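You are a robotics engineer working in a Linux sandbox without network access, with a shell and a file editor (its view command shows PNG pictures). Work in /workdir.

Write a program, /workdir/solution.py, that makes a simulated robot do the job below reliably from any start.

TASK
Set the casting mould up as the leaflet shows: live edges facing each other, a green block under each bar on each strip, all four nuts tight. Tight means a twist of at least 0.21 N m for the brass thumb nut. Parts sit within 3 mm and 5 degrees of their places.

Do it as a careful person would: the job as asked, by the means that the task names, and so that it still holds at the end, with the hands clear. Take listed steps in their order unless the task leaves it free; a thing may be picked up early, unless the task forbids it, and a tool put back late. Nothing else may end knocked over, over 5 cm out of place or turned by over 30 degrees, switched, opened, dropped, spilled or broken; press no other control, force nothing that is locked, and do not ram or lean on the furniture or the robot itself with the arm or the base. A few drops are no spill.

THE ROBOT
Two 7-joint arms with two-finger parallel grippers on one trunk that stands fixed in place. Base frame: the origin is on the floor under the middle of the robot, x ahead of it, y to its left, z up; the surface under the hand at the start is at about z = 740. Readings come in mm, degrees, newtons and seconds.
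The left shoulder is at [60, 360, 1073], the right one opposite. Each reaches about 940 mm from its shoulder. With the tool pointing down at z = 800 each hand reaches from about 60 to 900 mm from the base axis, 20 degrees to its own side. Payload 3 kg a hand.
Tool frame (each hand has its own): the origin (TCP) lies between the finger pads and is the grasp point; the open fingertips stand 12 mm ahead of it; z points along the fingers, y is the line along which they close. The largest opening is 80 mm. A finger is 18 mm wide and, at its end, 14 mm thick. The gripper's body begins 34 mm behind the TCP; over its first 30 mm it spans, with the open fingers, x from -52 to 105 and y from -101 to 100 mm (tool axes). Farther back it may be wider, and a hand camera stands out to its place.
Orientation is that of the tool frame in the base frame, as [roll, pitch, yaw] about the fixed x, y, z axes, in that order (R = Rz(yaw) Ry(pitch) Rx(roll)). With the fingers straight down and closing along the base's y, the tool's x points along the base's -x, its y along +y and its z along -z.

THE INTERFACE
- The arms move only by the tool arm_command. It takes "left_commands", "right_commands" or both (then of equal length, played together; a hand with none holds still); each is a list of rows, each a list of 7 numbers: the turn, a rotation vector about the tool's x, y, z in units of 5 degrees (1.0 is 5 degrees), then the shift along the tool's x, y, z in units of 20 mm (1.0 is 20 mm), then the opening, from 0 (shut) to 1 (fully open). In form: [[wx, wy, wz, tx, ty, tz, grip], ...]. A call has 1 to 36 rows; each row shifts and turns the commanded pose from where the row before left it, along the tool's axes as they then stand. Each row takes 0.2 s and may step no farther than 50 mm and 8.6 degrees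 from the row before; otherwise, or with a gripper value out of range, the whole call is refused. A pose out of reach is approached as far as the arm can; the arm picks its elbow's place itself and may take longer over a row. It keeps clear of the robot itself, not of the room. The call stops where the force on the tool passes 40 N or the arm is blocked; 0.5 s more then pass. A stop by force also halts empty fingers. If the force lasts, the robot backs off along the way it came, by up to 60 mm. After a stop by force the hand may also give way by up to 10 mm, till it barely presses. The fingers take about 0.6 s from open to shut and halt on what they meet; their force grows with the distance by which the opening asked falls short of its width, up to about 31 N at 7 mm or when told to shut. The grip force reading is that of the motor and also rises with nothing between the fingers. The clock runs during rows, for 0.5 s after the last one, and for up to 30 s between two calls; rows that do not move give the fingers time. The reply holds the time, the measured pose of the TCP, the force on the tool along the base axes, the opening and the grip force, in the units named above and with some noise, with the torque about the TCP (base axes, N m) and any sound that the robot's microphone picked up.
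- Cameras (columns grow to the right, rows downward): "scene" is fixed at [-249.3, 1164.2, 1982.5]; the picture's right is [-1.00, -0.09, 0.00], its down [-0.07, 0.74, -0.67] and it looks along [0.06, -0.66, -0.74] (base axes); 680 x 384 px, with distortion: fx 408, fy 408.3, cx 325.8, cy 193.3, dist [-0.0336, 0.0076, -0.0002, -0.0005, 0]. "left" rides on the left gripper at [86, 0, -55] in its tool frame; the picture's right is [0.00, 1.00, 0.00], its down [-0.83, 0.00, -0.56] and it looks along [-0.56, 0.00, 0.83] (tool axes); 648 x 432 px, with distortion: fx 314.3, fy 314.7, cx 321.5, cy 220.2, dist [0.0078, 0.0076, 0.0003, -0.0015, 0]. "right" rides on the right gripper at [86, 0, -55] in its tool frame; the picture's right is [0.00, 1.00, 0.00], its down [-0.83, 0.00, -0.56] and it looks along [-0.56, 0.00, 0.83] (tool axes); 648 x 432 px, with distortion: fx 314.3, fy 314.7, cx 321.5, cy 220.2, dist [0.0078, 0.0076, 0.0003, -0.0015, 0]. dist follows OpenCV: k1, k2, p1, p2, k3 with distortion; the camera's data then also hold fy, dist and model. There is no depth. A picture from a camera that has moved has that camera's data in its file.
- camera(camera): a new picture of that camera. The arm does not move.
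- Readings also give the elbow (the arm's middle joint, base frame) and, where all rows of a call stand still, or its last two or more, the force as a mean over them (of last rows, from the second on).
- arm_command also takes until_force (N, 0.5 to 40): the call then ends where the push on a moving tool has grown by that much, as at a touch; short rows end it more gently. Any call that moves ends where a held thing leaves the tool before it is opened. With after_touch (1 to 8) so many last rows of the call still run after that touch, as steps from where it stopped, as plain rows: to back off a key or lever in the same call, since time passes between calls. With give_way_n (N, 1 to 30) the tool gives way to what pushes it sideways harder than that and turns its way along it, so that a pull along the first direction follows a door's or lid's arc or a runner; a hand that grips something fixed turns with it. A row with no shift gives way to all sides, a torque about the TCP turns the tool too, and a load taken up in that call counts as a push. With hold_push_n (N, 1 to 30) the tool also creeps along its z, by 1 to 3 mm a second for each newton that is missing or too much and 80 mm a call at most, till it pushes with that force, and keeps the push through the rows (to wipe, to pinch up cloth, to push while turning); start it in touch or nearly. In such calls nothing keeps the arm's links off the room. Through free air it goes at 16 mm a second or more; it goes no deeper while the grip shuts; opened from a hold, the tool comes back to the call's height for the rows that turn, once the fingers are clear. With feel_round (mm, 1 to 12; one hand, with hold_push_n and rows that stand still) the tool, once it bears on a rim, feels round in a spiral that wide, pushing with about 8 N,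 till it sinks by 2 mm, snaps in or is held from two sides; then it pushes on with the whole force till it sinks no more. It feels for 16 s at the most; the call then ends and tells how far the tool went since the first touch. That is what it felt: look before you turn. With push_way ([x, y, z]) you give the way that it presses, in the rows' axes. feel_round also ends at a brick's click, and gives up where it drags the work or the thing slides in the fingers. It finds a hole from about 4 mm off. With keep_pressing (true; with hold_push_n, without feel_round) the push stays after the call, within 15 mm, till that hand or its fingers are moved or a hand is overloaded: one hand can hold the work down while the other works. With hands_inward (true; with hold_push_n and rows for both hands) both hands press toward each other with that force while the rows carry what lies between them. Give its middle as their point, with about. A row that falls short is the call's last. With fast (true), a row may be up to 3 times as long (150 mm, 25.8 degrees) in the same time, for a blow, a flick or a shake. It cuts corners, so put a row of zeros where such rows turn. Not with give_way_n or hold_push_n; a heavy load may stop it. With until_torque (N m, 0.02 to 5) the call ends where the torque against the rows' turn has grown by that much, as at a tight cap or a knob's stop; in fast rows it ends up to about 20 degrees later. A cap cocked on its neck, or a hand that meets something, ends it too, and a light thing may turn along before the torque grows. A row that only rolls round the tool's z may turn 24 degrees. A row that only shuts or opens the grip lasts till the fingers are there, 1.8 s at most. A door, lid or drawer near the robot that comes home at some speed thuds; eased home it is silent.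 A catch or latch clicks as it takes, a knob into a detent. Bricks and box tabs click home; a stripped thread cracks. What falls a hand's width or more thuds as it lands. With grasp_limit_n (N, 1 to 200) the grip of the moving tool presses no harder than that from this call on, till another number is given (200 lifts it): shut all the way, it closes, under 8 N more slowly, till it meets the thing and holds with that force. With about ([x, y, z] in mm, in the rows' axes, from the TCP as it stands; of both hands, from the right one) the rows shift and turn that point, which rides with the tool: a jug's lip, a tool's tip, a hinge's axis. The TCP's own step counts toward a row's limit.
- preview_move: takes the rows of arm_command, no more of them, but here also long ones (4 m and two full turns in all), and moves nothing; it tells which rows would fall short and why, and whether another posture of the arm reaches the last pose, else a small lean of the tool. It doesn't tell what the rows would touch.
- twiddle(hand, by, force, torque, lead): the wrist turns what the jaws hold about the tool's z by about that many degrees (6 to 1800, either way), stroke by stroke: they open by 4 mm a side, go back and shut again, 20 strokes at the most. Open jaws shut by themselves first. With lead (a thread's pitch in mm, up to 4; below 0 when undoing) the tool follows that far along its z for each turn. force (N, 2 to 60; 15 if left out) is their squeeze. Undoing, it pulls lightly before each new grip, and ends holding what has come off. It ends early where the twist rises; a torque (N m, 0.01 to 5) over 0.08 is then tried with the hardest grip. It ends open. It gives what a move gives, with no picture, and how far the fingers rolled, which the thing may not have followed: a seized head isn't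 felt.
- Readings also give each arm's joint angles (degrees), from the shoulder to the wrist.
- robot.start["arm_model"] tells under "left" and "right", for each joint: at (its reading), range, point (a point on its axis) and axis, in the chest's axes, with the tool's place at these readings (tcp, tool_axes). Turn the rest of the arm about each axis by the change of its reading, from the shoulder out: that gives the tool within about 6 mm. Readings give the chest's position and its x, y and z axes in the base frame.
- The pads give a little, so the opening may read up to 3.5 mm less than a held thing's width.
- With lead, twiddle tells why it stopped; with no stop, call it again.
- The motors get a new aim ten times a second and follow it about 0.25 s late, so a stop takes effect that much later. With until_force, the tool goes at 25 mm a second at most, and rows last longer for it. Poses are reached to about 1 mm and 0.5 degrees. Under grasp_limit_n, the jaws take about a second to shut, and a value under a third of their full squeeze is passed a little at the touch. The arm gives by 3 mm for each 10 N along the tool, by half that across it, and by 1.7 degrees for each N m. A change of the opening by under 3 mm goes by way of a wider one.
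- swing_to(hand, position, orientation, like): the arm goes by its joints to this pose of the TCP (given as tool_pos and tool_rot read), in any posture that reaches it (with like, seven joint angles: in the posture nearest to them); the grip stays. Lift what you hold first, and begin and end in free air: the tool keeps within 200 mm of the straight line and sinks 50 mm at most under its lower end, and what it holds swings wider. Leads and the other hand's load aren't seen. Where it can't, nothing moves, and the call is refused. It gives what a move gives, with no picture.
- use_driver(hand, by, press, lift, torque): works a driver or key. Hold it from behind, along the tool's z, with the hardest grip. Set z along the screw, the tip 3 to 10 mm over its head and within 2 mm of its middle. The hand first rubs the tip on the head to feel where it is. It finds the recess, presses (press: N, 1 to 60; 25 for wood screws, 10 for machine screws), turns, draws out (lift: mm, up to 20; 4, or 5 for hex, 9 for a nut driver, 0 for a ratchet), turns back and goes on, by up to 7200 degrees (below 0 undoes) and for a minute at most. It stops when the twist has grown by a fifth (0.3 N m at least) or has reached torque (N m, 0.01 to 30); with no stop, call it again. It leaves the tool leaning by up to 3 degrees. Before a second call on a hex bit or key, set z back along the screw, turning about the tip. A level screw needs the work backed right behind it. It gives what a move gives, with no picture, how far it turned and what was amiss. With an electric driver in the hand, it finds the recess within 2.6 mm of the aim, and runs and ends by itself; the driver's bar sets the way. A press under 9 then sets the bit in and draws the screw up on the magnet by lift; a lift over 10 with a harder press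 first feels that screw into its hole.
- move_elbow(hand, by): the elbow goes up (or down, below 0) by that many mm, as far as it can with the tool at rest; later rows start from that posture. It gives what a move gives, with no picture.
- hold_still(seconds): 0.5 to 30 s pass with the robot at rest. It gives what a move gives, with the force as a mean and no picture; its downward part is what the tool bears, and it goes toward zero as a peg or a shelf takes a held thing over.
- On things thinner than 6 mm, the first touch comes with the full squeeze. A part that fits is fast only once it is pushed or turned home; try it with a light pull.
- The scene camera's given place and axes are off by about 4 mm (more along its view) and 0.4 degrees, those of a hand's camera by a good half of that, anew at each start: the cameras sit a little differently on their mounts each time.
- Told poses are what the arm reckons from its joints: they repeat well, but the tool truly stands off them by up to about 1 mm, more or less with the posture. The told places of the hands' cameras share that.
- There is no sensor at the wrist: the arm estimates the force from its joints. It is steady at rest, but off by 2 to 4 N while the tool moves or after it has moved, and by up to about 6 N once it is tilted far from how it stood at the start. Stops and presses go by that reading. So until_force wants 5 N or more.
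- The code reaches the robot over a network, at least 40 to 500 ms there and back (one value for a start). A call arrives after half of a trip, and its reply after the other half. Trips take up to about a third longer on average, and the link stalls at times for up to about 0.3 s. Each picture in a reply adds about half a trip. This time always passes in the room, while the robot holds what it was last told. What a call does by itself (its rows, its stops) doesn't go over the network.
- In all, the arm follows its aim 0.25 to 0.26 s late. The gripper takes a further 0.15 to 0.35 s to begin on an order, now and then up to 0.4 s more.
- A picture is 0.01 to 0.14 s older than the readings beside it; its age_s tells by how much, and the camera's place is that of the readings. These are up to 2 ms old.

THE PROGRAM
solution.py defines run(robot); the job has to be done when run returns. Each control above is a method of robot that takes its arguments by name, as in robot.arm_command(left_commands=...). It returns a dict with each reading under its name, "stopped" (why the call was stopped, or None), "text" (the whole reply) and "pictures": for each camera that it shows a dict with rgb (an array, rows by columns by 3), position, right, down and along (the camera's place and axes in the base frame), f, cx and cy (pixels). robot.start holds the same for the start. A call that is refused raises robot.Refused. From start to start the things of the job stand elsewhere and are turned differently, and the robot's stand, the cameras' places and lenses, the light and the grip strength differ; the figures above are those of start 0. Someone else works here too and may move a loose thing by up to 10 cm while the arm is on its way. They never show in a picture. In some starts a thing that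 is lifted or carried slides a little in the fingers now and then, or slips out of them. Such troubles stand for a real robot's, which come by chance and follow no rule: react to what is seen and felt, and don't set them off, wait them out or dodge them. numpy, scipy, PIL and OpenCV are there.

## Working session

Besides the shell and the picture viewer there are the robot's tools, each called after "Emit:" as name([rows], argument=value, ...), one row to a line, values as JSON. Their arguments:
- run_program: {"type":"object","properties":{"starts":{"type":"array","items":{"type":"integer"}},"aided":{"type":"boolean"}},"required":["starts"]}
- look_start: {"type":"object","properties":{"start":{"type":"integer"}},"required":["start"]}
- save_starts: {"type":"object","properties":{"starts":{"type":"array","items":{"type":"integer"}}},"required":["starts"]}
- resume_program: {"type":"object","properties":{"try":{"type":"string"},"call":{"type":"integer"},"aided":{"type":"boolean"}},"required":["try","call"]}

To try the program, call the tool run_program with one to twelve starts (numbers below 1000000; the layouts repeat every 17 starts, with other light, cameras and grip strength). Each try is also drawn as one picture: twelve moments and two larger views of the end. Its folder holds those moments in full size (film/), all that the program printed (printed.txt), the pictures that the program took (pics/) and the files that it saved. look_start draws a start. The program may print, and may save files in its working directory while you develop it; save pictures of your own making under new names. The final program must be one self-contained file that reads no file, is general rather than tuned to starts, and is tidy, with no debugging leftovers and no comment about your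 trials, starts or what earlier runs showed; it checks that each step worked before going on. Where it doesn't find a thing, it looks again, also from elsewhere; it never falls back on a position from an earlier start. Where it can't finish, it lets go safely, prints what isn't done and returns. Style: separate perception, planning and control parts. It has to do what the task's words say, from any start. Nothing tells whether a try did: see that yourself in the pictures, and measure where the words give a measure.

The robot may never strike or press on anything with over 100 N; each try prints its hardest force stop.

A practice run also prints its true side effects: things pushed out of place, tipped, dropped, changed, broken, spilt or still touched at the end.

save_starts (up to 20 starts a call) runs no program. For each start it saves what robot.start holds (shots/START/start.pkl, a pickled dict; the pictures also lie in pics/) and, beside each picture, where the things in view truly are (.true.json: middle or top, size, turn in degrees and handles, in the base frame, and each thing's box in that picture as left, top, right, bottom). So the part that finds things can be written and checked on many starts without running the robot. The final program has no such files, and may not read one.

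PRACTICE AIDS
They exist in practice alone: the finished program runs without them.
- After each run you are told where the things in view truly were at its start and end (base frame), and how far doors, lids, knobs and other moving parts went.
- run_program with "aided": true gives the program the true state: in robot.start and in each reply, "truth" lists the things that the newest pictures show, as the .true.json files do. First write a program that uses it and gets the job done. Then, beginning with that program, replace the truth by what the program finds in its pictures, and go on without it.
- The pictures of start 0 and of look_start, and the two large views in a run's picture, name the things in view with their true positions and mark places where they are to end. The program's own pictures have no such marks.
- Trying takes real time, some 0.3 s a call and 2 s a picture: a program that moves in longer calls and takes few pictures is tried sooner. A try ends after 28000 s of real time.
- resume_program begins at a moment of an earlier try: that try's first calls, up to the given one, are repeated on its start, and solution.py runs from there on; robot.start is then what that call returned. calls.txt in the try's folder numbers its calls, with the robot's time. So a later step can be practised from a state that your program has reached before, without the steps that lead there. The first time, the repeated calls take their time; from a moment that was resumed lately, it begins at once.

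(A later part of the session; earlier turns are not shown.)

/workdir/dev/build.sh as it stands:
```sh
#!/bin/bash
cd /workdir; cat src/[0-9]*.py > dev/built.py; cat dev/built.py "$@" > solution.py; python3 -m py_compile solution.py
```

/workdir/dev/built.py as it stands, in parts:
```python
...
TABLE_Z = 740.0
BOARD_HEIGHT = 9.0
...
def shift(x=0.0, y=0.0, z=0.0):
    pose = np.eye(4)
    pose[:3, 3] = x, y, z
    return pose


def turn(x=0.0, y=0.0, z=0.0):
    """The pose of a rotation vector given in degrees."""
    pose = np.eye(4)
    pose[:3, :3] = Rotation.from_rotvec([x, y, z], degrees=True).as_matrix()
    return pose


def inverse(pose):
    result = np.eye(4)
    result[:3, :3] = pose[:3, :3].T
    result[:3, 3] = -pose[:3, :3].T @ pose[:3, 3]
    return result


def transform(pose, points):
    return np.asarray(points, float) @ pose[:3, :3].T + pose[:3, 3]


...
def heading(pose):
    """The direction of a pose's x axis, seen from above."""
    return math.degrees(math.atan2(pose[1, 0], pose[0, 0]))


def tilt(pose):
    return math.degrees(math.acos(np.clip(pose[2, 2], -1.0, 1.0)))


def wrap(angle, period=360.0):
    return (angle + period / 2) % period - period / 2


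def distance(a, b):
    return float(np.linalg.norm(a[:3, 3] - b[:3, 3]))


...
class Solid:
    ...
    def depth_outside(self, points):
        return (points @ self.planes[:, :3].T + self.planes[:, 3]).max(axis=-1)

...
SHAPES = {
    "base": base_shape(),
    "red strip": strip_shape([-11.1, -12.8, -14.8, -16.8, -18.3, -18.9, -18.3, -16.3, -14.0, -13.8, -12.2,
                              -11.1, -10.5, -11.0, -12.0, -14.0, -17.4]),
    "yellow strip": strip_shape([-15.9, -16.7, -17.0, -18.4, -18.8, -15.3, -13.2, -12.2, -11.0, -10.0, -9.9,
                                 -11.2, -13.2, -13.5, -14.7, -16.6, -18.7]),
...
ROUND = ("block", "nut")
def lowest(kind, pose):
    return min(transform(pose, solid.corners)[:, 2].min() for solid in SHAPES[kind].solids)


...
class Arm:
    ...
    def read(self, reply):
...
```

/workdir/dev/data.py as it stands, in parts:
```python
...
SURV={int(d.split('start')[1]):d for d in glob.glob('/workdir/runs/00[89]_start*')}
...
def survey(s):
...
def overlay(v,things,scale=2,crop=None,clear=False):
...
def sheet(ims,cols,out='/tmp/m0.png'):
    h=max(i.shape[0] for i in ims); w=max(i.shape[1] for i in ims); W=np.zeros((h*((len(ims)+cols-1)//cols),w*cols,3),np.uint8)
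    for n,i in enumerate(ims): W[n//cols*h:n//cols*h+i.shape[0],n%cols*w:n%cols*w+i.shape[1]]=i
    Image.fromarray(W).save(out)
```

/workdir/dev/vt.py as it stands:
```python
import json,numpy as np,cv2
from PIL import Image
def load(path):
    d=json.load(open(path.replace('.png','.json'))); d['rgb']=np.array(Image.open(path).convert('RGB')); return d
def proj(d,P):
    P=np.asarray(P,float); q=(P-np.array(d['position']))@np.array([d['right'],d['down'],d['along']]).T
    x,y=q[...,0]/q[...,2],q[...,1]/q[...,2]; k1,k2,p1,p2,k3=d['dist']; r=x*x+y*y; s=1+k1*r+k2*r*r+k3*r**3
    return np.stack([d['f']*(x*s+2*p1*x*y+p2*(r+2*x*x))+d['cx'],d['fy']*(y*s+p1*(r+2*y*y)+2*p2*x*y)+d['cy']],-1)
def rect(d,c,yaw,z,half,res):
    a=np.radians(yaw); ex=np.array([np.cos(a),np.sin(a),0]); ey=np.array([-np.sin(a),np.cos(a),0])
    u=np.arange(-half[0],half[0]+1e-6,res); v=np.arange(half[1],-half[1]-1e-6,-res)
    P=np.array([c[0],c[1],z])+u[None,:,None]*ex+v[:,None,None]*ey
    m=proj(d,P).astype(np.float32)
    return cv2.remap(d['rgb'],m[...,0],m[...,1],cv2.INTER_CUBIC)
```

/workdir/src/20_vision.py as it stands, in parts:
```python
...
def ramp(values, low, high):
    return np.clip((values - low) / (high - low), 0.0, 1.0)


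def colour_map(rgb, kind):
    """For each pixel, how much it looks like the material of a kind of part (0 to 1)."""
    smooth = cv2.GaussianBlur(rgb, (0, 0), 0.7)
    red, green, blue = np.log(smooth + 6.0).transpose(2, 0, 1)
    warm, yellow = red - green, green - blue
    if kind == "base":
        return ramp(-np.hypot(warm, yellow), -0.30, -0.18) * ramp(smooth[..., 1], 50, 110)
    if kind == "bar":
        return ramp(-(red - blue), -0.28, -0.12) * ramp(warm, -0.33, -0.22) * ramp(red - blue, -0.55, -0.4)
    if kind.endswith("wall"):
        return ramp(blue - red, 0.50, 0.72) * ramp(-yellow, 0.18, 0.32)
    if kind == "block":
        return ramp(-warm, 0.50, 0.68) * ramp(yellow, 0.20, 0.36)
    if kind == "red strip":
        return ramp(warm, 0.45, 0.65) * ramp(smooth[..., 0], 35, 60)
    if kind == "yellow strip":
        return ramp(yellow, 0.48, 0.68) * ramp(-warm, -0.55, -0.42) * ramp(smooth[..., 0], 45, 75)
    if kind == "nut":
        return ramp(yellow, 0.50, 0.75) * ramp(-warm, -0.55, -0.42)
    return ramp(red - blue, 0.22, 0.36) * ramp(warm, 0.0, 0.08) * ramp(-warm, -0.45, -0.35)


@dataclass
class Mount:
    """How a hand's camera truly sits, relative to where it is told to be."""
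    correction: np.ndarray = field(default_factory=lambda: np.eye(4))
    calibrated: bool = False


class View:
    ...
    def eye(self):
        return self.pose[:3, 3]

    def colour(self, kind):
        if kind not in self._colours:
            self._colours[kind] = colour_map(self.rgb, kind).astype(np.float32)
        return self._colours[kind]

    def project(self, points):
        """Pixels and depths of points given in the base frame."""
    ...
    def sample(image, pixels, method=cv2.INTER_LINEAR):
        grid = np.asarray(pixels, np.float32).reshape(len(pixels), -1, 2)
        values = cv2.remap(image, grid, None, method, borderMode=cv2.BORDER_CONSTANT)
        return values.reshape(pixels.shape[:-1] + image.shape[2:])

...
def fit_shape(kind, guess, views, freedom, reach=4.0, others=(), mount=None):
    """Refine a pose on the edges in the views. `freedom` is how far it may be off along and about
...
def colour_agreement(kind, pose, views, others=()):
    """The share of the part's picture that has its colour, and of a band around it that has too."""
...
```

Emit:
resume_program(try="016_start1", call=29)

```text
start 1: the program ran to its end; ended at 241 s after 46 calls; force stops 0; side effects: mould nut3 is still touched; picture: runs/018_start1/film.png
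truly, at the start (base frame, mm): mould base middle [532.0, -27.0, 787.0], turned -90.0 degrees; long mould wall middle [500.0, 195.0, 770.0], turned -180.0 degrees; short mould wall middle [425.0, 315.0, 770.0], turned -180.0 degrees; red live-edge strip middle [493.0, -248.0, 761.0], turned 174.0 degrees; hold-down bar middle [525.0, -354.0, 755.0], turned -13.0 degrees; long mould wall middle [519.0, 377.0, 770.0], turned 93.0 degrees; short mould wall middle [316.0, 358.0, 761.0], turned -77.0 degrees; yellow live-edge strip middle [329.0, -355.0, 752.0], turned -90.0 degrees; hold-down bar middle [540.0, -425.0, 755.0], turned -180.0 degrees; pressure block middle [393.0, -360.0, 760.0], turned 153.0 degrees; pressure block middle [340.0, -108.0, 751.0], turned 161.0 degrees; pressure block middle [393.0, -147.0, 751.0], turned -178.0 degrees; pressure block middle [358.0, 6.0, 751.0], turned 153.0 degrees; brass thumb nut middle [321.0, 227.0, 747.0], turned 146.0 degrees; brass thumb nut middle [632.0, 442.0, 747.0], turned -95.0 degrees; brass thumb nut middle [706.0, 277.0, 747.0], turned -45.0 degrees
truly, at the end (base frame, mm): mould base middle [526.0, -25.0, 787.0], turned -90.0 degrees; long mould wall middle [500.0, 195.0, 770.0], turned -180.0 degrees; short mould wall middle [425.0, 315.0, 770.0], turned -180.0 degrees; red live-edge strip middle [493.0, -248.0, 761.0], turned 174.0 degrees; hold-down bar middle [525.0, -354.0, 755.0], turned -13.0 degrees; long mould wall middle [519.0, 377.0, 770.0], turned 93.0 degrees; short mould wall middle [316.0, 358.0, 761.0], turned -77.0 degrees; yellow live-edge strip middle [329.0, -355.0, 752.0], turned -90.0 degrees; hold-down bar middle [540.0, -425.0, 755.0], turned -180.0 degrees; pressure block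 middle [393.0, -360.0, 760.0], turned 153.0 degrees; pressure block middle [340.0, -108.0, 751.0], turned 161.0 degrees; pressure block middle [393.0, -147.0, 751.0], turned -178.0 degrees; pressure block middle [358.0, 6.0, 751.0], turned 153.0 degrees; brass thumb nut middle [321.0, 227.0, 747.0], turned 146.0 degrees; brass thumb nut middle [632.0, 442.0, 747.0], turned -95.0 degrees; brass thumb nut middle [706.0, 277.0, 747.0], turned -45.0 degrees
[449.8  29.8 835.4] 43.8 [ -20.3   34.9   57.4  131.7  -50.6   39.2 -197.2]
[ 38.4  18.6   1.9 135.1  -2.   26.5  92. ]
still [-0.2   0.11  0.1 ]
still [-0.25  0.1   0.08]
still [-0.21  0.1   0.09]
grip err [-1.  -0.1 -0.4] [ 0.36 -0.04  0.07] F [-0.9  1.7 -0.5] T [-0.11  0.17  0.01] w 26.4 None
7 [ 0.07  0.08 -0.03] [-0.1  0.1  0. ] 26.4 85.5 [] None
14 [ 0.12 -0.01  0.07] [-0.7 -1.  -0.2] 26.4 79.4 [] None
21 [ 0.03 -0.03  0.  ] [-0.5  0.   0.3] 26.4 72.7 [] None
28 [ 0.01 -0.02 -0.08] [-0.2 -0.5  0.5] 26.4 66.5 [] None
35 [0.05 0.2  0.03] [ 0.5 -1.   0.1] 26.4 60.1 [] None
42 [-0.01  0.05  0.08] [-0.1  0.2  0.2] 26.4 53.5 [] None
49 [ 0.08  0.1  -0.02] [-0.7 -0.4  0.3] 26.4 47.4 [] None
56 [ 0.09 -0.03 -0.07] [-1.4 -0.9  0.6] 26.4 40.8 [] None
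63 [-0.11 -0.16  0.11] [-1.1 -0.2 -0.6] 26.4 34.7 [] None
70 [0.11 0.12 0.05] [ 1.1 -0.7  0.1] 26.4 28.0 [] None
77 [-0.06  0.2  -0.04] [ 0.7 -0.5 -0.5] 26.4 21.8 [] None
84 [0.01 0.08 0.01] [ 0.6 -0.4 -0.2] 26.4 15.6 [] None
91 [ 0.01  0.11 -0.1 ] [ 0.9  0.1 -0.7] 26.4 9.0 [] None
98 [-0.08  0.04 -0.02] [ 0.4  0.  -0.5] 26.4 2.9 [] None
105 [0.04 0.07 0.15] [ 0.4 -0.9 -0.6] 26.4 -3.3 [] None
112 [-0.08  0.02  0.21] [ 0.  -0.4 -0.2] 26.4 -9.4 [] None
119 [0.08 0.04 0.18] [-0.4 -1.2  0.3] 26.4 -15.8 [] None
126 [-0.09 -0.06  0.66] [-0.1 -0.1 -0.5] 27.0 -21.5 [] None
133 [-0.06  0.06  0.5 ] [0.  2.6 0. ] 27.9 -28.3 [] None
140 [-0.05 -0.03  0.4 ] [-0.8  0.3 -0.2] 28.2 -34.8 [] None
147 [-0.14  0.11  0.26] [ 0.4  0.  -0.7] 28.2 -41.2 [] None
154 [-0.04  0.11 -0.01] [ 0.5  0.3 -0.3] 27.6 -47.7 [] None
161 [ 0.03  0.14 -0.22] [ 0.1  0.7 -0.4] 26.7 -54.2 [] None
168 [-0.13  0.    0.84] [-0.4  1.6 -0.9] 26.4 -58.9 [] None
175 [-0.13  0.14  0.57] [ 0.1  0.6 -0.8] 27.6 -65.4 [] None
182 [-0.12  0.01  0.43] [-1.2 -0.1  1.7] 27.9 -72.2 [] None
189 [-0.11  0.14  0.25] [-0.7 -0.5  2.5] 28.2 -78.6 [] None
196 [-0.02  0.15  0.22] [0.  0.1 2. ] 27.6 -84.9 [] None
203 [-0.03  0.05  0.  ] [-3.   1.   3.3] 26.7 -91.4 [] None
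210 [-0.08  0.05  0.44] [-1.1 -0.2  2.8] 26.1 -97.3 [] None
217 [-0.11  0.08  0.57] [ 0.8 -0.5  1.6] 27.0 -103.0 [] None
224 [ 0.06 -0.02  0.51] [-1.1 -0.2  2.9] 27.9 -109.4 [] None
231 [-0.03  0.02  0.36] [ 0.9 -0.3  2.2] 28.2 -115.7 [] None
238 [-0.16 -0.01  0.16] [0.8 0.8 2.3] 27.9 -122.1 [] None
245 [-0.11  0.14  0.11] [1.2 0.6 3.2] 27.3 -128.5 [] None
252 [ 0.    0.11 -0.07] [-2.   0.1  3.3] 26.4 -134.8 [] None
```

```bash
cd /workdir; head -8 runs/018_start1/printed.txt
```

```text
[449.8  29.8 835.4] 43.8 [ -20.3   34.9   57.4  131.7  -50.6   39.2 -197.2]
[ 38.4  18.6   1.9 135.1  -2.   26.5  92. ]
still [-0.2   0.11  0.1 ]
still [-0.25  0.1   0.08]
still [-0.21  0.1   0.09]
grip err [-1.  -0.1 -0.4] [ 0.36 -0.04  0.07] F [-0.9  1.7 -0.5] T [-0.11  0.17  0.01] w 26.4 None
7 [ 0.07  0.08 -0.03] [-0.1  0.1  0. ] 26.4 85.5 [] None
14 [ 0.12 -0.01  0.07] [-0.7 -1.  -0.2] 26.4 79.4 [] None
```

```bash
cd /workdir
python3 - <<'EOF'
s=open('src/20_vision.py').read()
a=s.index('    if kind == "base":\n        return ramp(-np.hypot'); b=s.index('@dataclass\nclass Mount')
new='''    if kind == "base":
        return ramp(-np.hypot(warm, yellow), -0.24, -0.14) * ramp(smooth[..., 1], 60, 115)
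    if kind == "bar":
        return ramp(blue - red, -0.28, -0.14) * ramp(warm, -0.26, -0.16) * ramp(red - blue, -0.45, -0.3)
    if kind.endswith("wall"):
        return ramp(-yellow, 0.14, 0.25) * ramp(-warm, 0.05, 0.2)
    if kind == "block":
        return ramp(yellow - warm / 2, 0.46, 0.6) * ramp(-warm, 0.2, 0.35)
    if kind == "red strip":
        return ramp(warm - yellow / 2, 0.33, 0.46) * ramp(yellow, -0.12, 0.02) * ramp(smooth[..., 0], 30, 55)
    if kind == "yellow strip":
        return ramp(yellow, 0.44, 0.56) * ramp(-warm, -0.5, -0.4) * ramp(warm, 0.03, 0.13) * ramp(smooth[..., 0], 40, 70)
    if kind == "nut":
        glint = ramp(smooth[..., 1], 215, 240) * ramp(yellow, 0.08, 0.2) * ramp(-warm, -0.12, -0.06)
        return np.maximum(ramp(yellow, 0.46, 0.68) * ramp(-warm, -0.55, -0.42) * ramp(warm, -0.25, -0.1), glint)
    if kind == "mat":
        return ramp(yellow - warm / 2, 0.16, 0.24) * ramp(warm / 2 - yellow, -0.56, -0.48) * ramp(-warm, 0.12, 0.2)
    if kind == "cloth":
        return ramp(warm, 0.38, 0.48) * ramp(yellow, 0.2, 0.28)
    return ramp(red - blue, 0.22, 0.36) * ramp(warm, 0.0, 0.08) * ramp(-warm, -0.45, -0.35)


'''
open('src/20_vision.py','w').write(s[:a]+new+s[b:])
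EOF
cat > src/30_search.py <<'EOF'

# ======================================================================================
# Perception, 2: finding parts in a set of pictures
# ======================================================================================

class Plan:
    """A square grid over a patch of the bench, onto which pictures are laid at a chosen height."""

    def __init__(self, low, high, cell):
        self.low, self.cell = np.array(low, float), cell
        self.xy = np.stack(np.meshgrid(*(np.arange(a, b, cell) for a, b in zip(low, high))), axis=-1)

    def lay(self, views, layer, heights):
        """The mean over the views of what `layer(view)` shows at all of the heights at once."""
        total, weight = 0.0, 0.0
        for view in views:
            pixels = [view.project(np.dstack([self.xy, np.full(self.xy.shape[:2], z)]))[0] for z in heights]
            value = np.min([view.sample(layer(view), p) for p in pixels], axis=0)
            seen = np.min([view.sample(view.clear, p) for p in pixels], axis=0)
            seen = seen / np.sum((self.xy - view.eye[:2]) ** 2 + (view.eye[2] - heights[0]) ** 2 / 2, axis=2)
            seen = seen[..., None] if value.ndim == 3 else seen
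            total, weight = total + seen * value, weight + seen
        return (total / np.maximum(weight, 1e-12)).astype(np.float32)

    def cover(self, things, margin):
        """The mask of cells under the things."""
        mask = np.zeros(self.xy.shape[:2], np.uint8)
        for kind, pose in things:
            for solid in SHAPES[kind].solids:
                cells = (transform(pose, solid.corners)[:, :2] - self.low) / self.cell
                cv2.fillConvexPoly(mask, cv2.convexHull(np.round(cells).astype(np.int32)), 1)
        return cv2.distanceTransform(1 - mask, cv2.DIST_L2, 3) * self.cell <= margin

    def peaks(self, image, length, width, count):
        """Where a box of this length and width stands out best: (strength, x, y, heading)."""
        rows, columns = image.shape[:2]
        side = int(math.hypot(rows, columns))
        best, angles = np.zeros((rows, columns), np.float32), np.zeros((rows, columns))
        along, across, band = (max(1, round(v / self.cell)) for v in (length, width, 9.0))
        for angle in np.arange(0, 180, max(3.0, 500 / length)) if length > 1.5 * width else (0, 45):
            warp = cv2.getRotationMatrix2D((columns / 2, rows / 2), angle, 1.0)
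            warp[:, 2] += (side - columns) / 2, (side - rows) / 2
            turned = cv2.warpAffine(image, warp, (side, side))
            inside = cv2.blur(turned, (along | 1, across | 1))
            flank, end = cv2.blur(turned, (along | 1, band | 1)), cv2.blur(turned, (band | 1, across | 1))
            flanks = [np.roll(flank, s * ((across + band) // 2 + 2), axis=0) for s in (-1, 1)]
            ends = [np.roll(end, s * ((along + band) // 2 + 2), axis=1) for s in (-1, 1)]
            if image.ndim == 2:
                strength = inside - 0.3 * sum(flanks) - 0.15 * sum(ends)
            else:
                gaps = [np.tanh(2 * np.abs(inside - other).sum(axis=2)) for other in flanks + ends]
                strength = inside[..., 0] * (0.6 * np.minimum(*gaps[:2]) + 0.2 * sum(gaps[2:]))
            strength = cv2.warpAffine(strength, warp, (columns, rows), flags=cv2.WARP_INVERSE_MAP)
            angles[strength > best] = angle
            best = np.maximum(best, strength)
        found = []
        while len(found) < count and best.max() > 0.2:
            cell = np.unravel_index(best.argmax(), best.shape)
            found.append((float(best[cell]), *self.xy[cell], angles[cell]))
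            local = (self.xy - self.xy[cell]) @ turn(z=angles[cell])[:2, :2]
            best[(np.abs(local) < (0.5 * length + 6, 0.5 * width + 9)).all(axis=2)] = 0
        return found


def attitudes(kind, fallen):
    """The ways a part can rest: groups of turns that give the same outline from above."""
    half, over, side = turn(z=180), turn(x=180), turn(x=90)
    if kind in ROUND or kind == "base" or (kind in ("bar", "short wall") and not fallen):
        return [[np.eye(4)]]
    if kind in ("bar", "short wall"):
        return [[np.eye(4)], [side]]
    if not fallen:
        return [[np.eye(4), half]]
    if kind == "long wall":
        return [[np.eye(4), half], [side, inverse(side)]]
    return [[np.eye(4), half, over, half @ over], [inverse(side), half @ inverse(side)]]


def judged(kind, fit, views, others):
    """The fit with its score: do both the edges and the colours bear it out?"""
    inside, around = colour_agreement(kind, fit.pose, views, others)
    if kind in ("bar", "base"):
        around = 0.0
    fit.score = fit.support * min(1.0, 0.2 + inside) * (1 - around) * min(1.0, fit.count / 15)
    return fit


def showing(views, point, count):
    """The nearest few views that have the point in their picture."""
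    def within(view):
        pixel, depth = view.project(point)
        return depth > 20 and -40 < pixel[0] < view.width + 40 and -40 < pixel[1] < view.height + 40
    return sorted(filter(within, views), key=lambda view: np.linalg.norm(view.eye - point))[:count]


def refit(kind, guess, views, others, play=5.0):
    """Fit a resting part whose pose is known to within about `play` mm."""
    if kind in ROUND:
        freedom = (play, play, play, 8.0, 8.0, 0.01)
    elif kind == "base":
        freedom = (play, play, 0.5, 0.05, 0.05, play / 2)
    else:
        freedom = (play, play, play / 2, 1.0, 2.0, play / 2)
    return judged(kind, fit_shape(kind, guess, views, freedom, play, others), views, others)


def refit_round(kind, guess, views, others, play=5.0):
    """Fit a nut or a block, trying other leans of its axis unless it clearly fits as guessed."""
    best = refit(kind, guess, views, others, play)
    if best.score > 0.8 or best.score < 0.1:
        return best
    leans = (30, 60, 90, 130) if kind == "nut" else (35, 90)
    middle = shift(*best.pose[:3, 3])
    turns = [np.eye(4), turn(x=180)] + [turn(z=z) @ turn(x=lean) for lean in leans for z in range(0, 360, 45)]
    rough = [judged(kind, fit_shape(kind, middle @ t, views[:3], (3, 3, 3, 12, 12, 0.01), 2.5, others), views[:3], others)
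             for t in turns]
    rough.sort(key=lambda fit: -fit.score)
    fits = [refit(kind, fit.pose, views, others, 2.0) for fit in rough[:3]]
    return max([best] + fits, key=lambda fit: fit.score - 0.03 * (tilt(fit.pose) > 5))


def bar_layer(view):
    return np.dstack([view.colour("bar"), np.log(view.rgb[..., 1] + 20.0)])


def search(kind, views, plan, known, count, levels=(TABLE_Z, TABLE_Z + BOARD_HEIGHT), fallen=False):
    """Up to `count` parts of a kind that the views show on the plan, apart from the known things."""
    shape = SHAPES[kind]
    free = ~plan.cover([(k, pose) for k, pose in known if k.endswith("wall") == kind.endswith("wall") and k != "base"], 3)
    guesses = []
    for turns, level in itertools.product(attitudes(kind, fallen), levels):
        length, width, height = np.abs(turns[0][:3, :3]) @ shape.size
        top = level + height
        if kind == "bar":
            image = plan.lay(views, bar_layer, [top]) * free[..., None]
        else:
            heights = [top] if kind == "base" or kind.endswith("strip") else [level + 0.3 * height, top - 1]
            image = plan.lay(views, lambda view: view.colour(kind), heights) * free
        narrowing = 0.85 if kind in ROUND or kind.endswith("strip") else 1.0
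        for strength, x, y, angle in plan.peaks(image, length * max(narrowing, kind not in ROUND), width * narrowing, count + 3):
            middle = shift(x, y, top if kind == "base" else level + height / 2) @ turn(z=angle)
            guesses.append((strength, [middle @ t for t in turns]))
    guesses.sort(key=lambda guess: -guess[0])
    fits = []
    for strength, poses in guesses:
        good = [fit for fit in fits if fit.score > 0.6]
        if len(good) >= count and strength < 0.7 * guesses[0][0] or any(distance(f.pose, poses[0]) < 14 for f in good):
            continue
        near = showing(views, poses[0][:3, 3], 5)
        if kind in ROUND:
            if all(distance(fit.pose, poses[0]) > 10 for fit in fits):
                fits.append(refit_round(kind, poses[0], near, known))
        else:
            fits += [refit(kind, pose, near, known, 8.0) for pose in poses]
    found = []
    for fit in sorted(fits, key=lambda fit: -fit.score):
        resting = TABLE_Z - 6 < lowest(kind, fit.pose) < max(levels) + 12
        if resting and fit.score > 0.25 and not any(overlap(kind, fit.pose, kind, f.pose) for f in found):
            found.append(fit)
    return [fit for fit in found if not any(k != "base" and overlap(kind, fit.pose, k, pose) for k, pose in known)][:count]


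def overlap(kind, pose, other_kind, other_pose):
    """Whether a part would stand well inside another thing."""
    line = np.outer(np.linspace(-0.4, 0.4, 9), (SHAPES[kind].size[0], 0, 0))
    points = transform(inverse(other_pose) @ pose, line)
    return bool(np.mean(SHAPES[other_kind].solids[0].depth_outside(points) < 2.0) > 0.4)
EOF
dev/build.sh
cat > dev/tdet.py <<'EOF'
import sys,pickle,time
from data import *
cal=pickle.load(open('/workdir/dev/cal.pkl','rb'))
COUNT={'long wall':2,'short wall':2,'red strip':1,'yellow strip':1,'bar':2,'block':4,'nut':4}
def one(s):
    vs,m,T=survey(s); sv=vs[:8]; out=[]
    t=time.time()
    plan=Plan((180,-660),(1020,860),5.0)
    b=search('base',sv,plan,[],2,levels=(TABLE_Z,))
    tb=[P for k,P,_ in T if k=='base'][0]
    out.append(f'== {s} base '+' '.join(f'{distance(f.pose,tb):.1f}/{f.score:.2f}' for f in b)+f' t={time.time()-t:.1f}')
    for h in m: m[h].correction=cal[s][h]; m[h].calibrated=True
    known=[('base',b[0].pose)]
    plan=Plan((180,-660),(1020,860),3.0)
    for k,n in COUNT.items():
        t=time.time()
        fs=search(k,sv,plan,known,n+EXTRA)
        line=f'  {k:12s} t={time.time()-t:.1f} '
        for i,f in enumerate(fs):
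            c=[(distance(f.pose,P),wrap(heading(f.pose)-heading(P),360 if k in('long wall','red strip','yellow strip') else 180),tl) for kk,P,tl in T if kk==k]
            d,a,tl=min(c) if c else (999,0,0)
            line+=('|| ' if i==n else '| ')+(f'{f.score:.2f} d{d:.1f} '+(f'a{a:.0f} ' if k not in ROUND else '') if d<30 else f'{f.score:.2f} @{f.pose[:3,3].round()} ')+(f't{tilt(f.pose):.0f}/{tl} ' if max(tl*(d<30),tilt(f.pose))>4 else '')
        if len(fs)<n: line+=' MISSING'
        known+=[(k,f.pose) for f in fs[:n]]
        out.append(line)
    pickle.dump(known,open(f'/tmp/known{s}.pkl','wb'))
    return '\n'.join(out)
EXTRA=1
if __name__=='__main__':
    from multiprocessing import Pool
    ss=[int(a) for a in sys.argv[1:]] or sorted(SURV)
    with Pool(2) as p:
        for o in p.imap(one,ss): print(o,flush=True)
EOF
python3 -c "
import pickle; c=pickle.load(open('dev/cal.pkl','rb')); print(type(c), list(c)[:3], type(c[list(c)[0]]))"; cd dev; time python3 tdet.py 1 3
```

```text
<class 'dict'> [1, 2, 3] <class 'dict'>
== 1 base 3.6/0.74 779.3/0.25 t=0.4
  long wall    t=1.0 | 0.85 d0.9 a0 | 0.69 d0.8 a0 
  short wall   t=0.9 | 0.84 d2.3 a0 | 0.77 d1.6 a0 
  red strip    t=1.6 | 0.74 d0.5 a-0 
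  yellow strip t=0.8 | 0.87 d2.3 a-0 
  bar          t=4.2 | 0.98 d0.5 a-1 | 0.65 d9.8 a-1 || 0.31 @[ 275. -218.  754.] 
  block        t=1.8 | 0.91 d1.9 | 0.82 d1.5 | 0.75 d1.5 | 0.62 d10.1 t4/0 
  nut          t=2.4 | 0.96 d1.8 | 0.91 d1.8 | 0.79 @[442. 371. 756.] | 0.78 d1.7 
== 3 base 1.5/0.85 598.9/0.48 t=0.5
  long wall    t=1.2 | 0.69 d3.4 a-0 | 0.61 d3.4 a-0 
  short wall   t=1.0 | 0.79 d4.7 a-0 | 0.65 d3.7 a-0 
  red strip    t=1.7 | 0.66 d1.3 a0 
  yellow strip t=1.5 | 0.92 d1.2 a0 
  bar          t=4.3 | 0.99 d1.3 a0 | 0.98 d1.3 a0 || 0.64 @[910. 847. 747.] 
  block        t=0.9 | 0.97 d2.5 | 0.95 d2.5 | 0.91 d0.9 | 0.86 d2.2 
  nut          t=2.1 | 0.92 @[502. 493. 746.] | 0.91 d2.3 | 0.88 d2.5 t56/54 | 0.75 d2.7 /workdir/dev/built.py:594: RuntimeWarning: overflow encountered in multiply
  return cv2.distanceTransform(1 - mask, cv2.DIST_L2, 3) * self.cell <= margin
/workdir/dev/built.py:594: RuntimeWarning: overflow encountered in multiply
  return cv2.distanceTransform(1 - mask, cv2.DIST_L2, 3) * self.cell <= margin

real	0m13.979s
user	0m26.079s
sys	0m0.785s
```

```bash
cd /workdir; sed -i 's|cv2.DIST_L2, 3) \* self.cell <= margin|cv2.DIST_L2, 3) <= margin / self.cell|' src/30_search.py; dev/build.sh; cd dev; time python3 tdet.py
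```

```text
== 1 base 3.6/0.74 779.3/0.25 t=0.4
  long wall    t=1.1 | 0.85 d0.9 a0 | 0.69 d0.8 a0 
  short wall   t=0.9 | 0.84 d2.3 a0 | 0.77 d1.6 a0 
  red strip    t=1.4 | 0.74 d0.5 a-0 
  yellow strip t=0.7 | 0.87 d2.3 a-0 
  bar          t=4.3 | 0.98 d0.5 a-1 | 0.65 d9.8 a-1 || 0.31 @[ 275. -218.  754.] 
  block        t=1.9 | 0.91 d1.9 | 0.82 d1.5 | 0.75 d1.5 | 0.62 d10.1 t4/0 
  nut          t=2.4 | 0.96 d1.8 | 0.91 d1.8 | 0.79 @[442. 371. 756.] | 0.78 d1.7 
== 2 base 2.2/0.71 552.6/0.32 t=0.4
  long wall    t=1.0 | 0.79 d1.1 a0 | 0.65 d1.0 a-0 
  short wall   t=1.0 | 0.86 d0.7 a-0 t6/8 | 0.59 d1.2 a-0 
  red strip    t=1.9 | 0.76 d0.5 a0 
  yellow strip t=1.8 | 0.76 d0.7 a0 
  bar          t=4.2 | 0.97 d0.6 a0 | 0.71 d0.6 a0 || 0.45 @[283.  77. 745.] 
  block        t=0.4 | 0.94 d0.4 | 0.94 d0.6 | 0.91 d1.5 | 0.85 d1.3 
  nut          t=2.3 | 0.96 d1.9 | 0.96 d1.2 | 0.73 d1.3 | 0.68 d1.3 
== 3 base 1.5/0.85 598.9/0.48 t=0.4
  long wall    t=1.0 | 0.69 d3.4 a-0 | 0.61 d3.4 a-0 
  short wall   t=1.0 | 0.79 d4.7 a-0 | 0.65 d3.7 a-0 
  red strip    t=1.7 | 0.66 d1.3 a0 
  yellow strip t=1.5 | 0.92 d1.2 a0 
  bar          t=4.2 | 0.99 d1.3 a0 | 0.98 d1.3 a0 || 0.64 @[910. 847. 747.] 
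  block        t=0.9 | 0.97 d2.5 | 0.95 d2.5 | 0.91 d0.9 | 0.86 d2.2 
  nut          t=2.1 | 0.92 @[502. 493. 746.] | 0.91 d2.3 | 0.88 d2.5 t56/54 | 0.75 d2.7 
== 4 base 2.9/0.68 822.6/0.31 t=0.4
  long wall    t=2.3 | 0.60 d1.2 a-0 | 0.60 d1.1 a0 
  short wall   t=1.1 | 0.93 d1.3 a0 | 0.58 d0.5 a0 
  red strip    t=1.8 | 0.63 d1.5 a-0 
  yellow strip t=1.5 | 0.74 d2.3 a0 
  bar          t=4.2 | 0.98 d2.5 a-0 | 0.58 @[283.  78. 743.] || 0.56 @[990. 109. 756.] 
  block        t=0.5 | 0.99 d2.2 | 0.93 d1.5 | 0.92 d1.7 | 0.86 d1.3 t24/28 
  nut          t=0.6 | 0.94 d2.1 | 0.93 d1.3 | 0.91 d1.8 | 0.88 d1.6 
== 5 base 4.5/0.79 629.8/0.39 t=0.4
  long wall    t=1.8 | 0.68 d0.7 a0 | 0.65 d0.6 a-0 || 0.30 @[542. 600. 764.] 
  short wall   t=1.0 | 0.89 d2.0 a-0 | 0.77 d0.4 a-0 t6/6 
  red strip    t=1.8 | 0.73 d1.0 a0 
  yellow strip t=2.1 | 0.64 d1.1 a0 
  bar          t=4.2 | 0.90 d0.9 a-0 | 0.80 d1.1 a-0 || 0.59 @[252.  54. 750.] 
  block        t=0.5 | 0.95 d0.4 | 0.93 d0.9 | 0.92 d1.0 | 0.91 d0.7 
  nut          t=0.5 | 0.93 d1.1 t5/0 | 0.93 d1.3 | 0.90 d0.9 t13/13 | 0.89 d1.2 
== 6 base 0.5/0.83 592.3/0.30 t=0.4
  long wall    t=1.0 | 0.71 d0.4 a-0 | 0.69 d1.4 a0 
  short wall   t=0.9 | 0.79 d2.0 a0 | 0.77 d1.0 a-0 t6/7 
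  red strip    t=1.7 | 0.76 d0.6 a-0 
  yellow strip t=1.8 | 0.62 d3.7 a2 
  bar          t=4.2 | 0.75 d0.6 a-0 | 0.58 @[892. 844. 754.] || 0.41 @[301. 586. 749.] 
  block        t=0.8 | 0.91 d0.6 | 0.89 d0.9 | 0.84 d0.9 | 0.71 d2.0 
  nut          t=1.5 | 0.93 @[274. 438. 747.] | 0.85 d1.2 t5/0 | 0.85 d1.0 | 0.74 d1.4 t35/40 
== 7 base 3.3/0.72 675.6/0.39 t=0.4
  long wall    t=1.1 | 0.81 d1.3 a-0 | 0.79 d1.4 a0 
  short wall   t=0.9 | 0.92 d0.9 a0 | 0.65 d2.9 a-0 
  red strip    t=1.7 | 0.65 d0.9 a0 
  yellow strip t=1.9 | 0.66 d2.0 a0 
  bar          t=4.2 | 0.98 d2.5 a-0 | 0.91 d2.3 a-0 || 0.70 @[ 871. -455.  747.] 
  block        t=0.5 | 0.96 d1.9 | 0.91 d1.2 | 0.90 d1.1 | 0.90 d0.9 
  nut          t=0.5 | 0.93 d1.1 | 0.89 d1.4 | 0.89 d2.7  MISSING
== 8 base 1.2/0.61 t=0.5
  long wall    t=1.1 | 0.75 d1.0 a0 | 0.64 d1.0 a0 
  short wall   t=1.0 | 0.75 d1.1 a-1 | 0.57 d1.5 a0 
  red strip    t=1.8 | 0.68 d0.6 a0 
  yellow strip t=1.7 | 0.78 d0.8 a0 
  bar          t=4.0 | 0.99 d1.0 a0 | 0.98 d1.1 a0 || 0.48 @[897. 812. 753.] 
  block        t=0.8 | 0.98 d0.6 | 0.97 d0.3 t90/90 | 0.93 d0.7 | 0.92 d1.7 
  nut          t=1.4 | 0.93 d0.8 | 0.90 d1.5 | 0.90 d1.2 | 0.74 d0.7 
== 9 base 2.5/0.69 742.9/0.34 t=0.4
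  long wall    t=2.0 | 0.68 d0.4 a0 | 0.59 d0.6 a0 
  short wall   t=1.0 | 0.88 d1.2 a0 | 0.73 d1.0 a0 
  red strip    t=1.8 | 0.71 d1.6 a0 
  yellow strip t=1.8 | 0.66 d1.2 a0 
  bar          t=4.0 | 0.82 d1.7 a0 | 0.76 d1.6 a0 || 0.53 @[ 305. -259.  755.] 
  block        t=0.5 | 0.94 d1.9 | 0.92 d1.5 | 0.91 d1.0 | 0.88 d0.7 
  nut          t=0.5 | 0.95 @[728. 538. 748.] t4/0 | 0.88 d1.6 | 0.88 d1.7 t13/14 | 0.86 d1.7 
== 10 base 2.0/0.88 730.7/0.44 t=0.3
  long wall    t=1.9 | 0.76 d1.8 a0 | 0.72 d1.4 a-0 || 0.41 @[536. 630. 770.] 
  short wall   t=1.1 | 0.97 d2.5 a0 | 0.94 d1.8 a0 
  red strip    t=1.2 | 0.69 d1.3 a0 
  yellow strip t=1.7 | 0.67 d0.9 a0 
  bar          t=4.2 | 0.87 d1.6 a-0 | 0.82 d0.8 a-0 || 0.70 @[267. 217. 762.] 
  block        t=0.5 | 0.98 d1.6 | 0.95 d3.4 | 0.85 d1.4 | 0.85 d1.8 t4/0 
  nut          t=2.0 | 0.95 d1.6 | 0.93 d1.2 | 0.91 d3.5 | 0.87 d2.2 t5/0 || 0.59 @[982. 234. 748.] t50/0 
== 11 base 1.3/0.97 620.0/0.26 t=0.3
  long wall    t=0.9 | 0.85 d0.3 a-0 | 0.80 d1.0 a-0 t4/0 
  short wall   t=0.9 | 0.77 d0.8 a0 | 0.71 d0.6 a-0 
  red strip    t=1.6 | 0.64 d0.7 a-0 
  yellow strip t=1.5 | 0.67 d1.3 a0 
  bar          t=4.1 | 0.97 d1.4 a-0 | 0.86 d1.3 a-0 || 0.52 @[267. -85. 763.] 
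  block        t=0.9 | 0.87 d1.0 | 0.82 d0.8 | 0.82 d0.8 | 0.77 d0.8 
  nut          t=1.0 | 0.95 d1.1 | 0.93 d1.1 t4/0 | 0.92 @[458. 303. 757.] | 0.73 d1.6 
== 12 base 4.2/0.48 606.8/0.32 t=0.4
  long wall    t=1.1 | 0.74 d0.7 a0 | 0.69 d16.9 a-0 t8/0 
  short wall   t=0.8 | 0.92 d1.4 a-0 t6/6 | 0.70 d1.7 a-0 
  red strip    t=1.7 | 0.61 d0.9 a-0 
  yellow strip t=1.7 | 0.70 d2.2 a0 
  bar          t=4.1 | 0.96 d2.1 a-0 | 0.94 d3.5 a-0 || 0.37 @[580. 764. 748.] 
  block        t=0.4 | 0.90 d0.5 | 0.87 d7.7 | 0.84 d0.7 | 0.84 d0.9 
  nut          t=1.5 | 0.92 @[386. 500. 748.] | 0.92 d1.0 | 0.83 d0.8 t6/0 | 0.80 d1.6 t9/7 
== 13 base 4.2/0.73 679.9/0.25 t=0.4
  long wall    t=0.8 | 0.87 d2.0 a-1 | 0.78 d1.5 a0 
  short wall   t=0.9 | 0.96 d1.0 a1 | 0.90 d0.9 a-0 t6/7 
  red strip    t=1.6 | 0.66 d1.2 a0 
  yellow strip t=1.8 | 0.75 d1.4 a-0 
  bar          t=4.2 | 0.96 d1.5 a-0 | 0.93 d2.4 a-0 || 0.52 @[629. 767. 745.] 
  block        t=0.9 | 0.94 d1.3 | 0.94 d0.9 t90/90 | 0.92 d0.5 | 0.88 d0.5 
  nut          t=1.6 | 0.96 d0.7 t4/7 | 0.90 d1.3 | 0.90 d0.8 t37/40 | 0.90 d0.8 
== 14 base 3.6/0.72 t=0.4
  long wall    t=1.2 | 0.76 d1.2 a0 | 0.62 d1.2 a0 || 0.28 @[685. 260. 763.] 
  short wall   t=0.9 | 0.79 d1.0 a0 | 0.60 d1.4 a-0 
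  red strip    t=1.7 | 0.68 d1.1 a0 
  yellow strip t=1.7 | 0.74 d1.0 a0 
  bar          t=4.0 | 0.98 d1.6 a-0 | 0.91 d1.1 a-1 || 0.58 @[682. 763. 747.] 
  block        t=1.2 | 0.94 d2.3 t90/90 | 0.94 d0.5 | 0.93 d1.0 | 0.79 d2.9 || 0.67 @[962. -54. 751.] t42/0 
  nut          t=1.7 | 0.92 d1.7 | 0.91 d1.3 | 0.85 d1.0 t16/15 | 0.45 d1.6 t5/0 
== 15 base 3.8/0.92 837.0/0.38 t=0.4
  long wall    t=0.9 | 0.90 d1.0 a-0 | 0.86 d0.9 a-0 
  short wall   t=0.9 | 0.89 d1.0 a-1 | 0.87 d1.3 a1 || 0.28 @[621. 674. 762.] 
  red strip    t=1.6 | 0.74 d1.0 a-0 
  yellow strip t=1.5 | 0.79 d0.7 a0 
  bar          t=4.0 | 0.83 d9.5 a-1 | 0.59 @[328. 836. 745.] || 0.56 @[859. 828. 747.] 
  block        t=0.4 | 0.96 d0.9 | 0.93 d6.5 | 0.93 d0.5 | 0.93 d1.9 
  nut          t=2.5 | 0.95 d1.5 t8/6 | 0.94 @[382. 251. 748.] | 0.93 d1.2 t38/39 | 0.77 d1.6 t85/90 
== 16 base 6.9/0.74 t=0.4
  long wall    t=1.9 | 0.57 d1.0 a-0 | 0.56 d0.8 a-0 
  short wall   t=0.8 | 0.67 d0.7 a-0 | 0.57 d0.5 a-0 
  red strip    t=1.6 | 0.58 d1.4 a0 
  yellow strip t=1.7 | 0.67 d1.6 a0 
  bar          t=4.0 | 0.95 d2.0 a0 | 0.80 d1.8 a0 || 0.48 @[251.  91. 745.] 
  block        t=0.9 | 0.88 d2.1 | 0.88 d1.8 | 0.88 d1.4 | 0.82 d2.6 
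  nut          t=0.4 | 0.92 d1.6 | 0.88 d1.6 | 0.87 d2.6 t4/0 | 0.83 d2.1 
real	1m41.293s
user	3m13.831s
sys	0m3.572s
```

```bash
cd /workdir/dev; cat > show.py <<'EOF'
import sys,pickle
from data import *
cal=pickle.load(open('/workdir/dev/cal.pkl','rb'))
def prep(s):
    vs,m,T=survey(s)
    for h in m: m[h].correction=cal[s][h]; m[h].calibrated=True
    return vs,T,pickle.load(open(f'/tmp/known{s}.pkl','rb'))
if __name__=='__main__':
    ims=[]
    for a in sys.argv[1:]:
        s,k,half=a.split(':'); vs,T,known=prep(int(s)); half=int(half)
        ts=[P for kk,P,_ in T if kk==k]; ks=[P for kk,P in known if kk==k]
        P=max(ts,key=lambda P:min(distance(P,Q) for Q in ks))
        print(a,P[:3,3],heading(P),[Q[:3,3].round() for Q in ks])
        for v in (showing(vs[:8],P[:3,3],3)*3)[:3]:
            ims.append(cv2.resize(overlay(v,[(k,Q) for Q in ks],3,(P[:3,3],half)),(480,480)))
    sheet(ims,3)
EOF
python3 show.py 4:bar:110 6:bar:110 15:bar:110 1:bar:110
```

```text
4:bar:110 [ 840. -424.  755.] -180.0 [array([ 842., -366.,  753.]), array([283.,  78., 743.])]
6:bar:110 [ 506. -312.  755.] -5.0 [array([ 490., -267.,  755.]), array([892., 844., 754.])]
15:bar:110 [ 590. -417.  755.] -180.0 [array([ 591., -479.,  746.]), array([328., 836., 745.])]
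1:bar:110 [ 540. -425.  755.] -180.0 [array([ 525., -354.,  755.]), array([ 540., -427.,  745.])]
```

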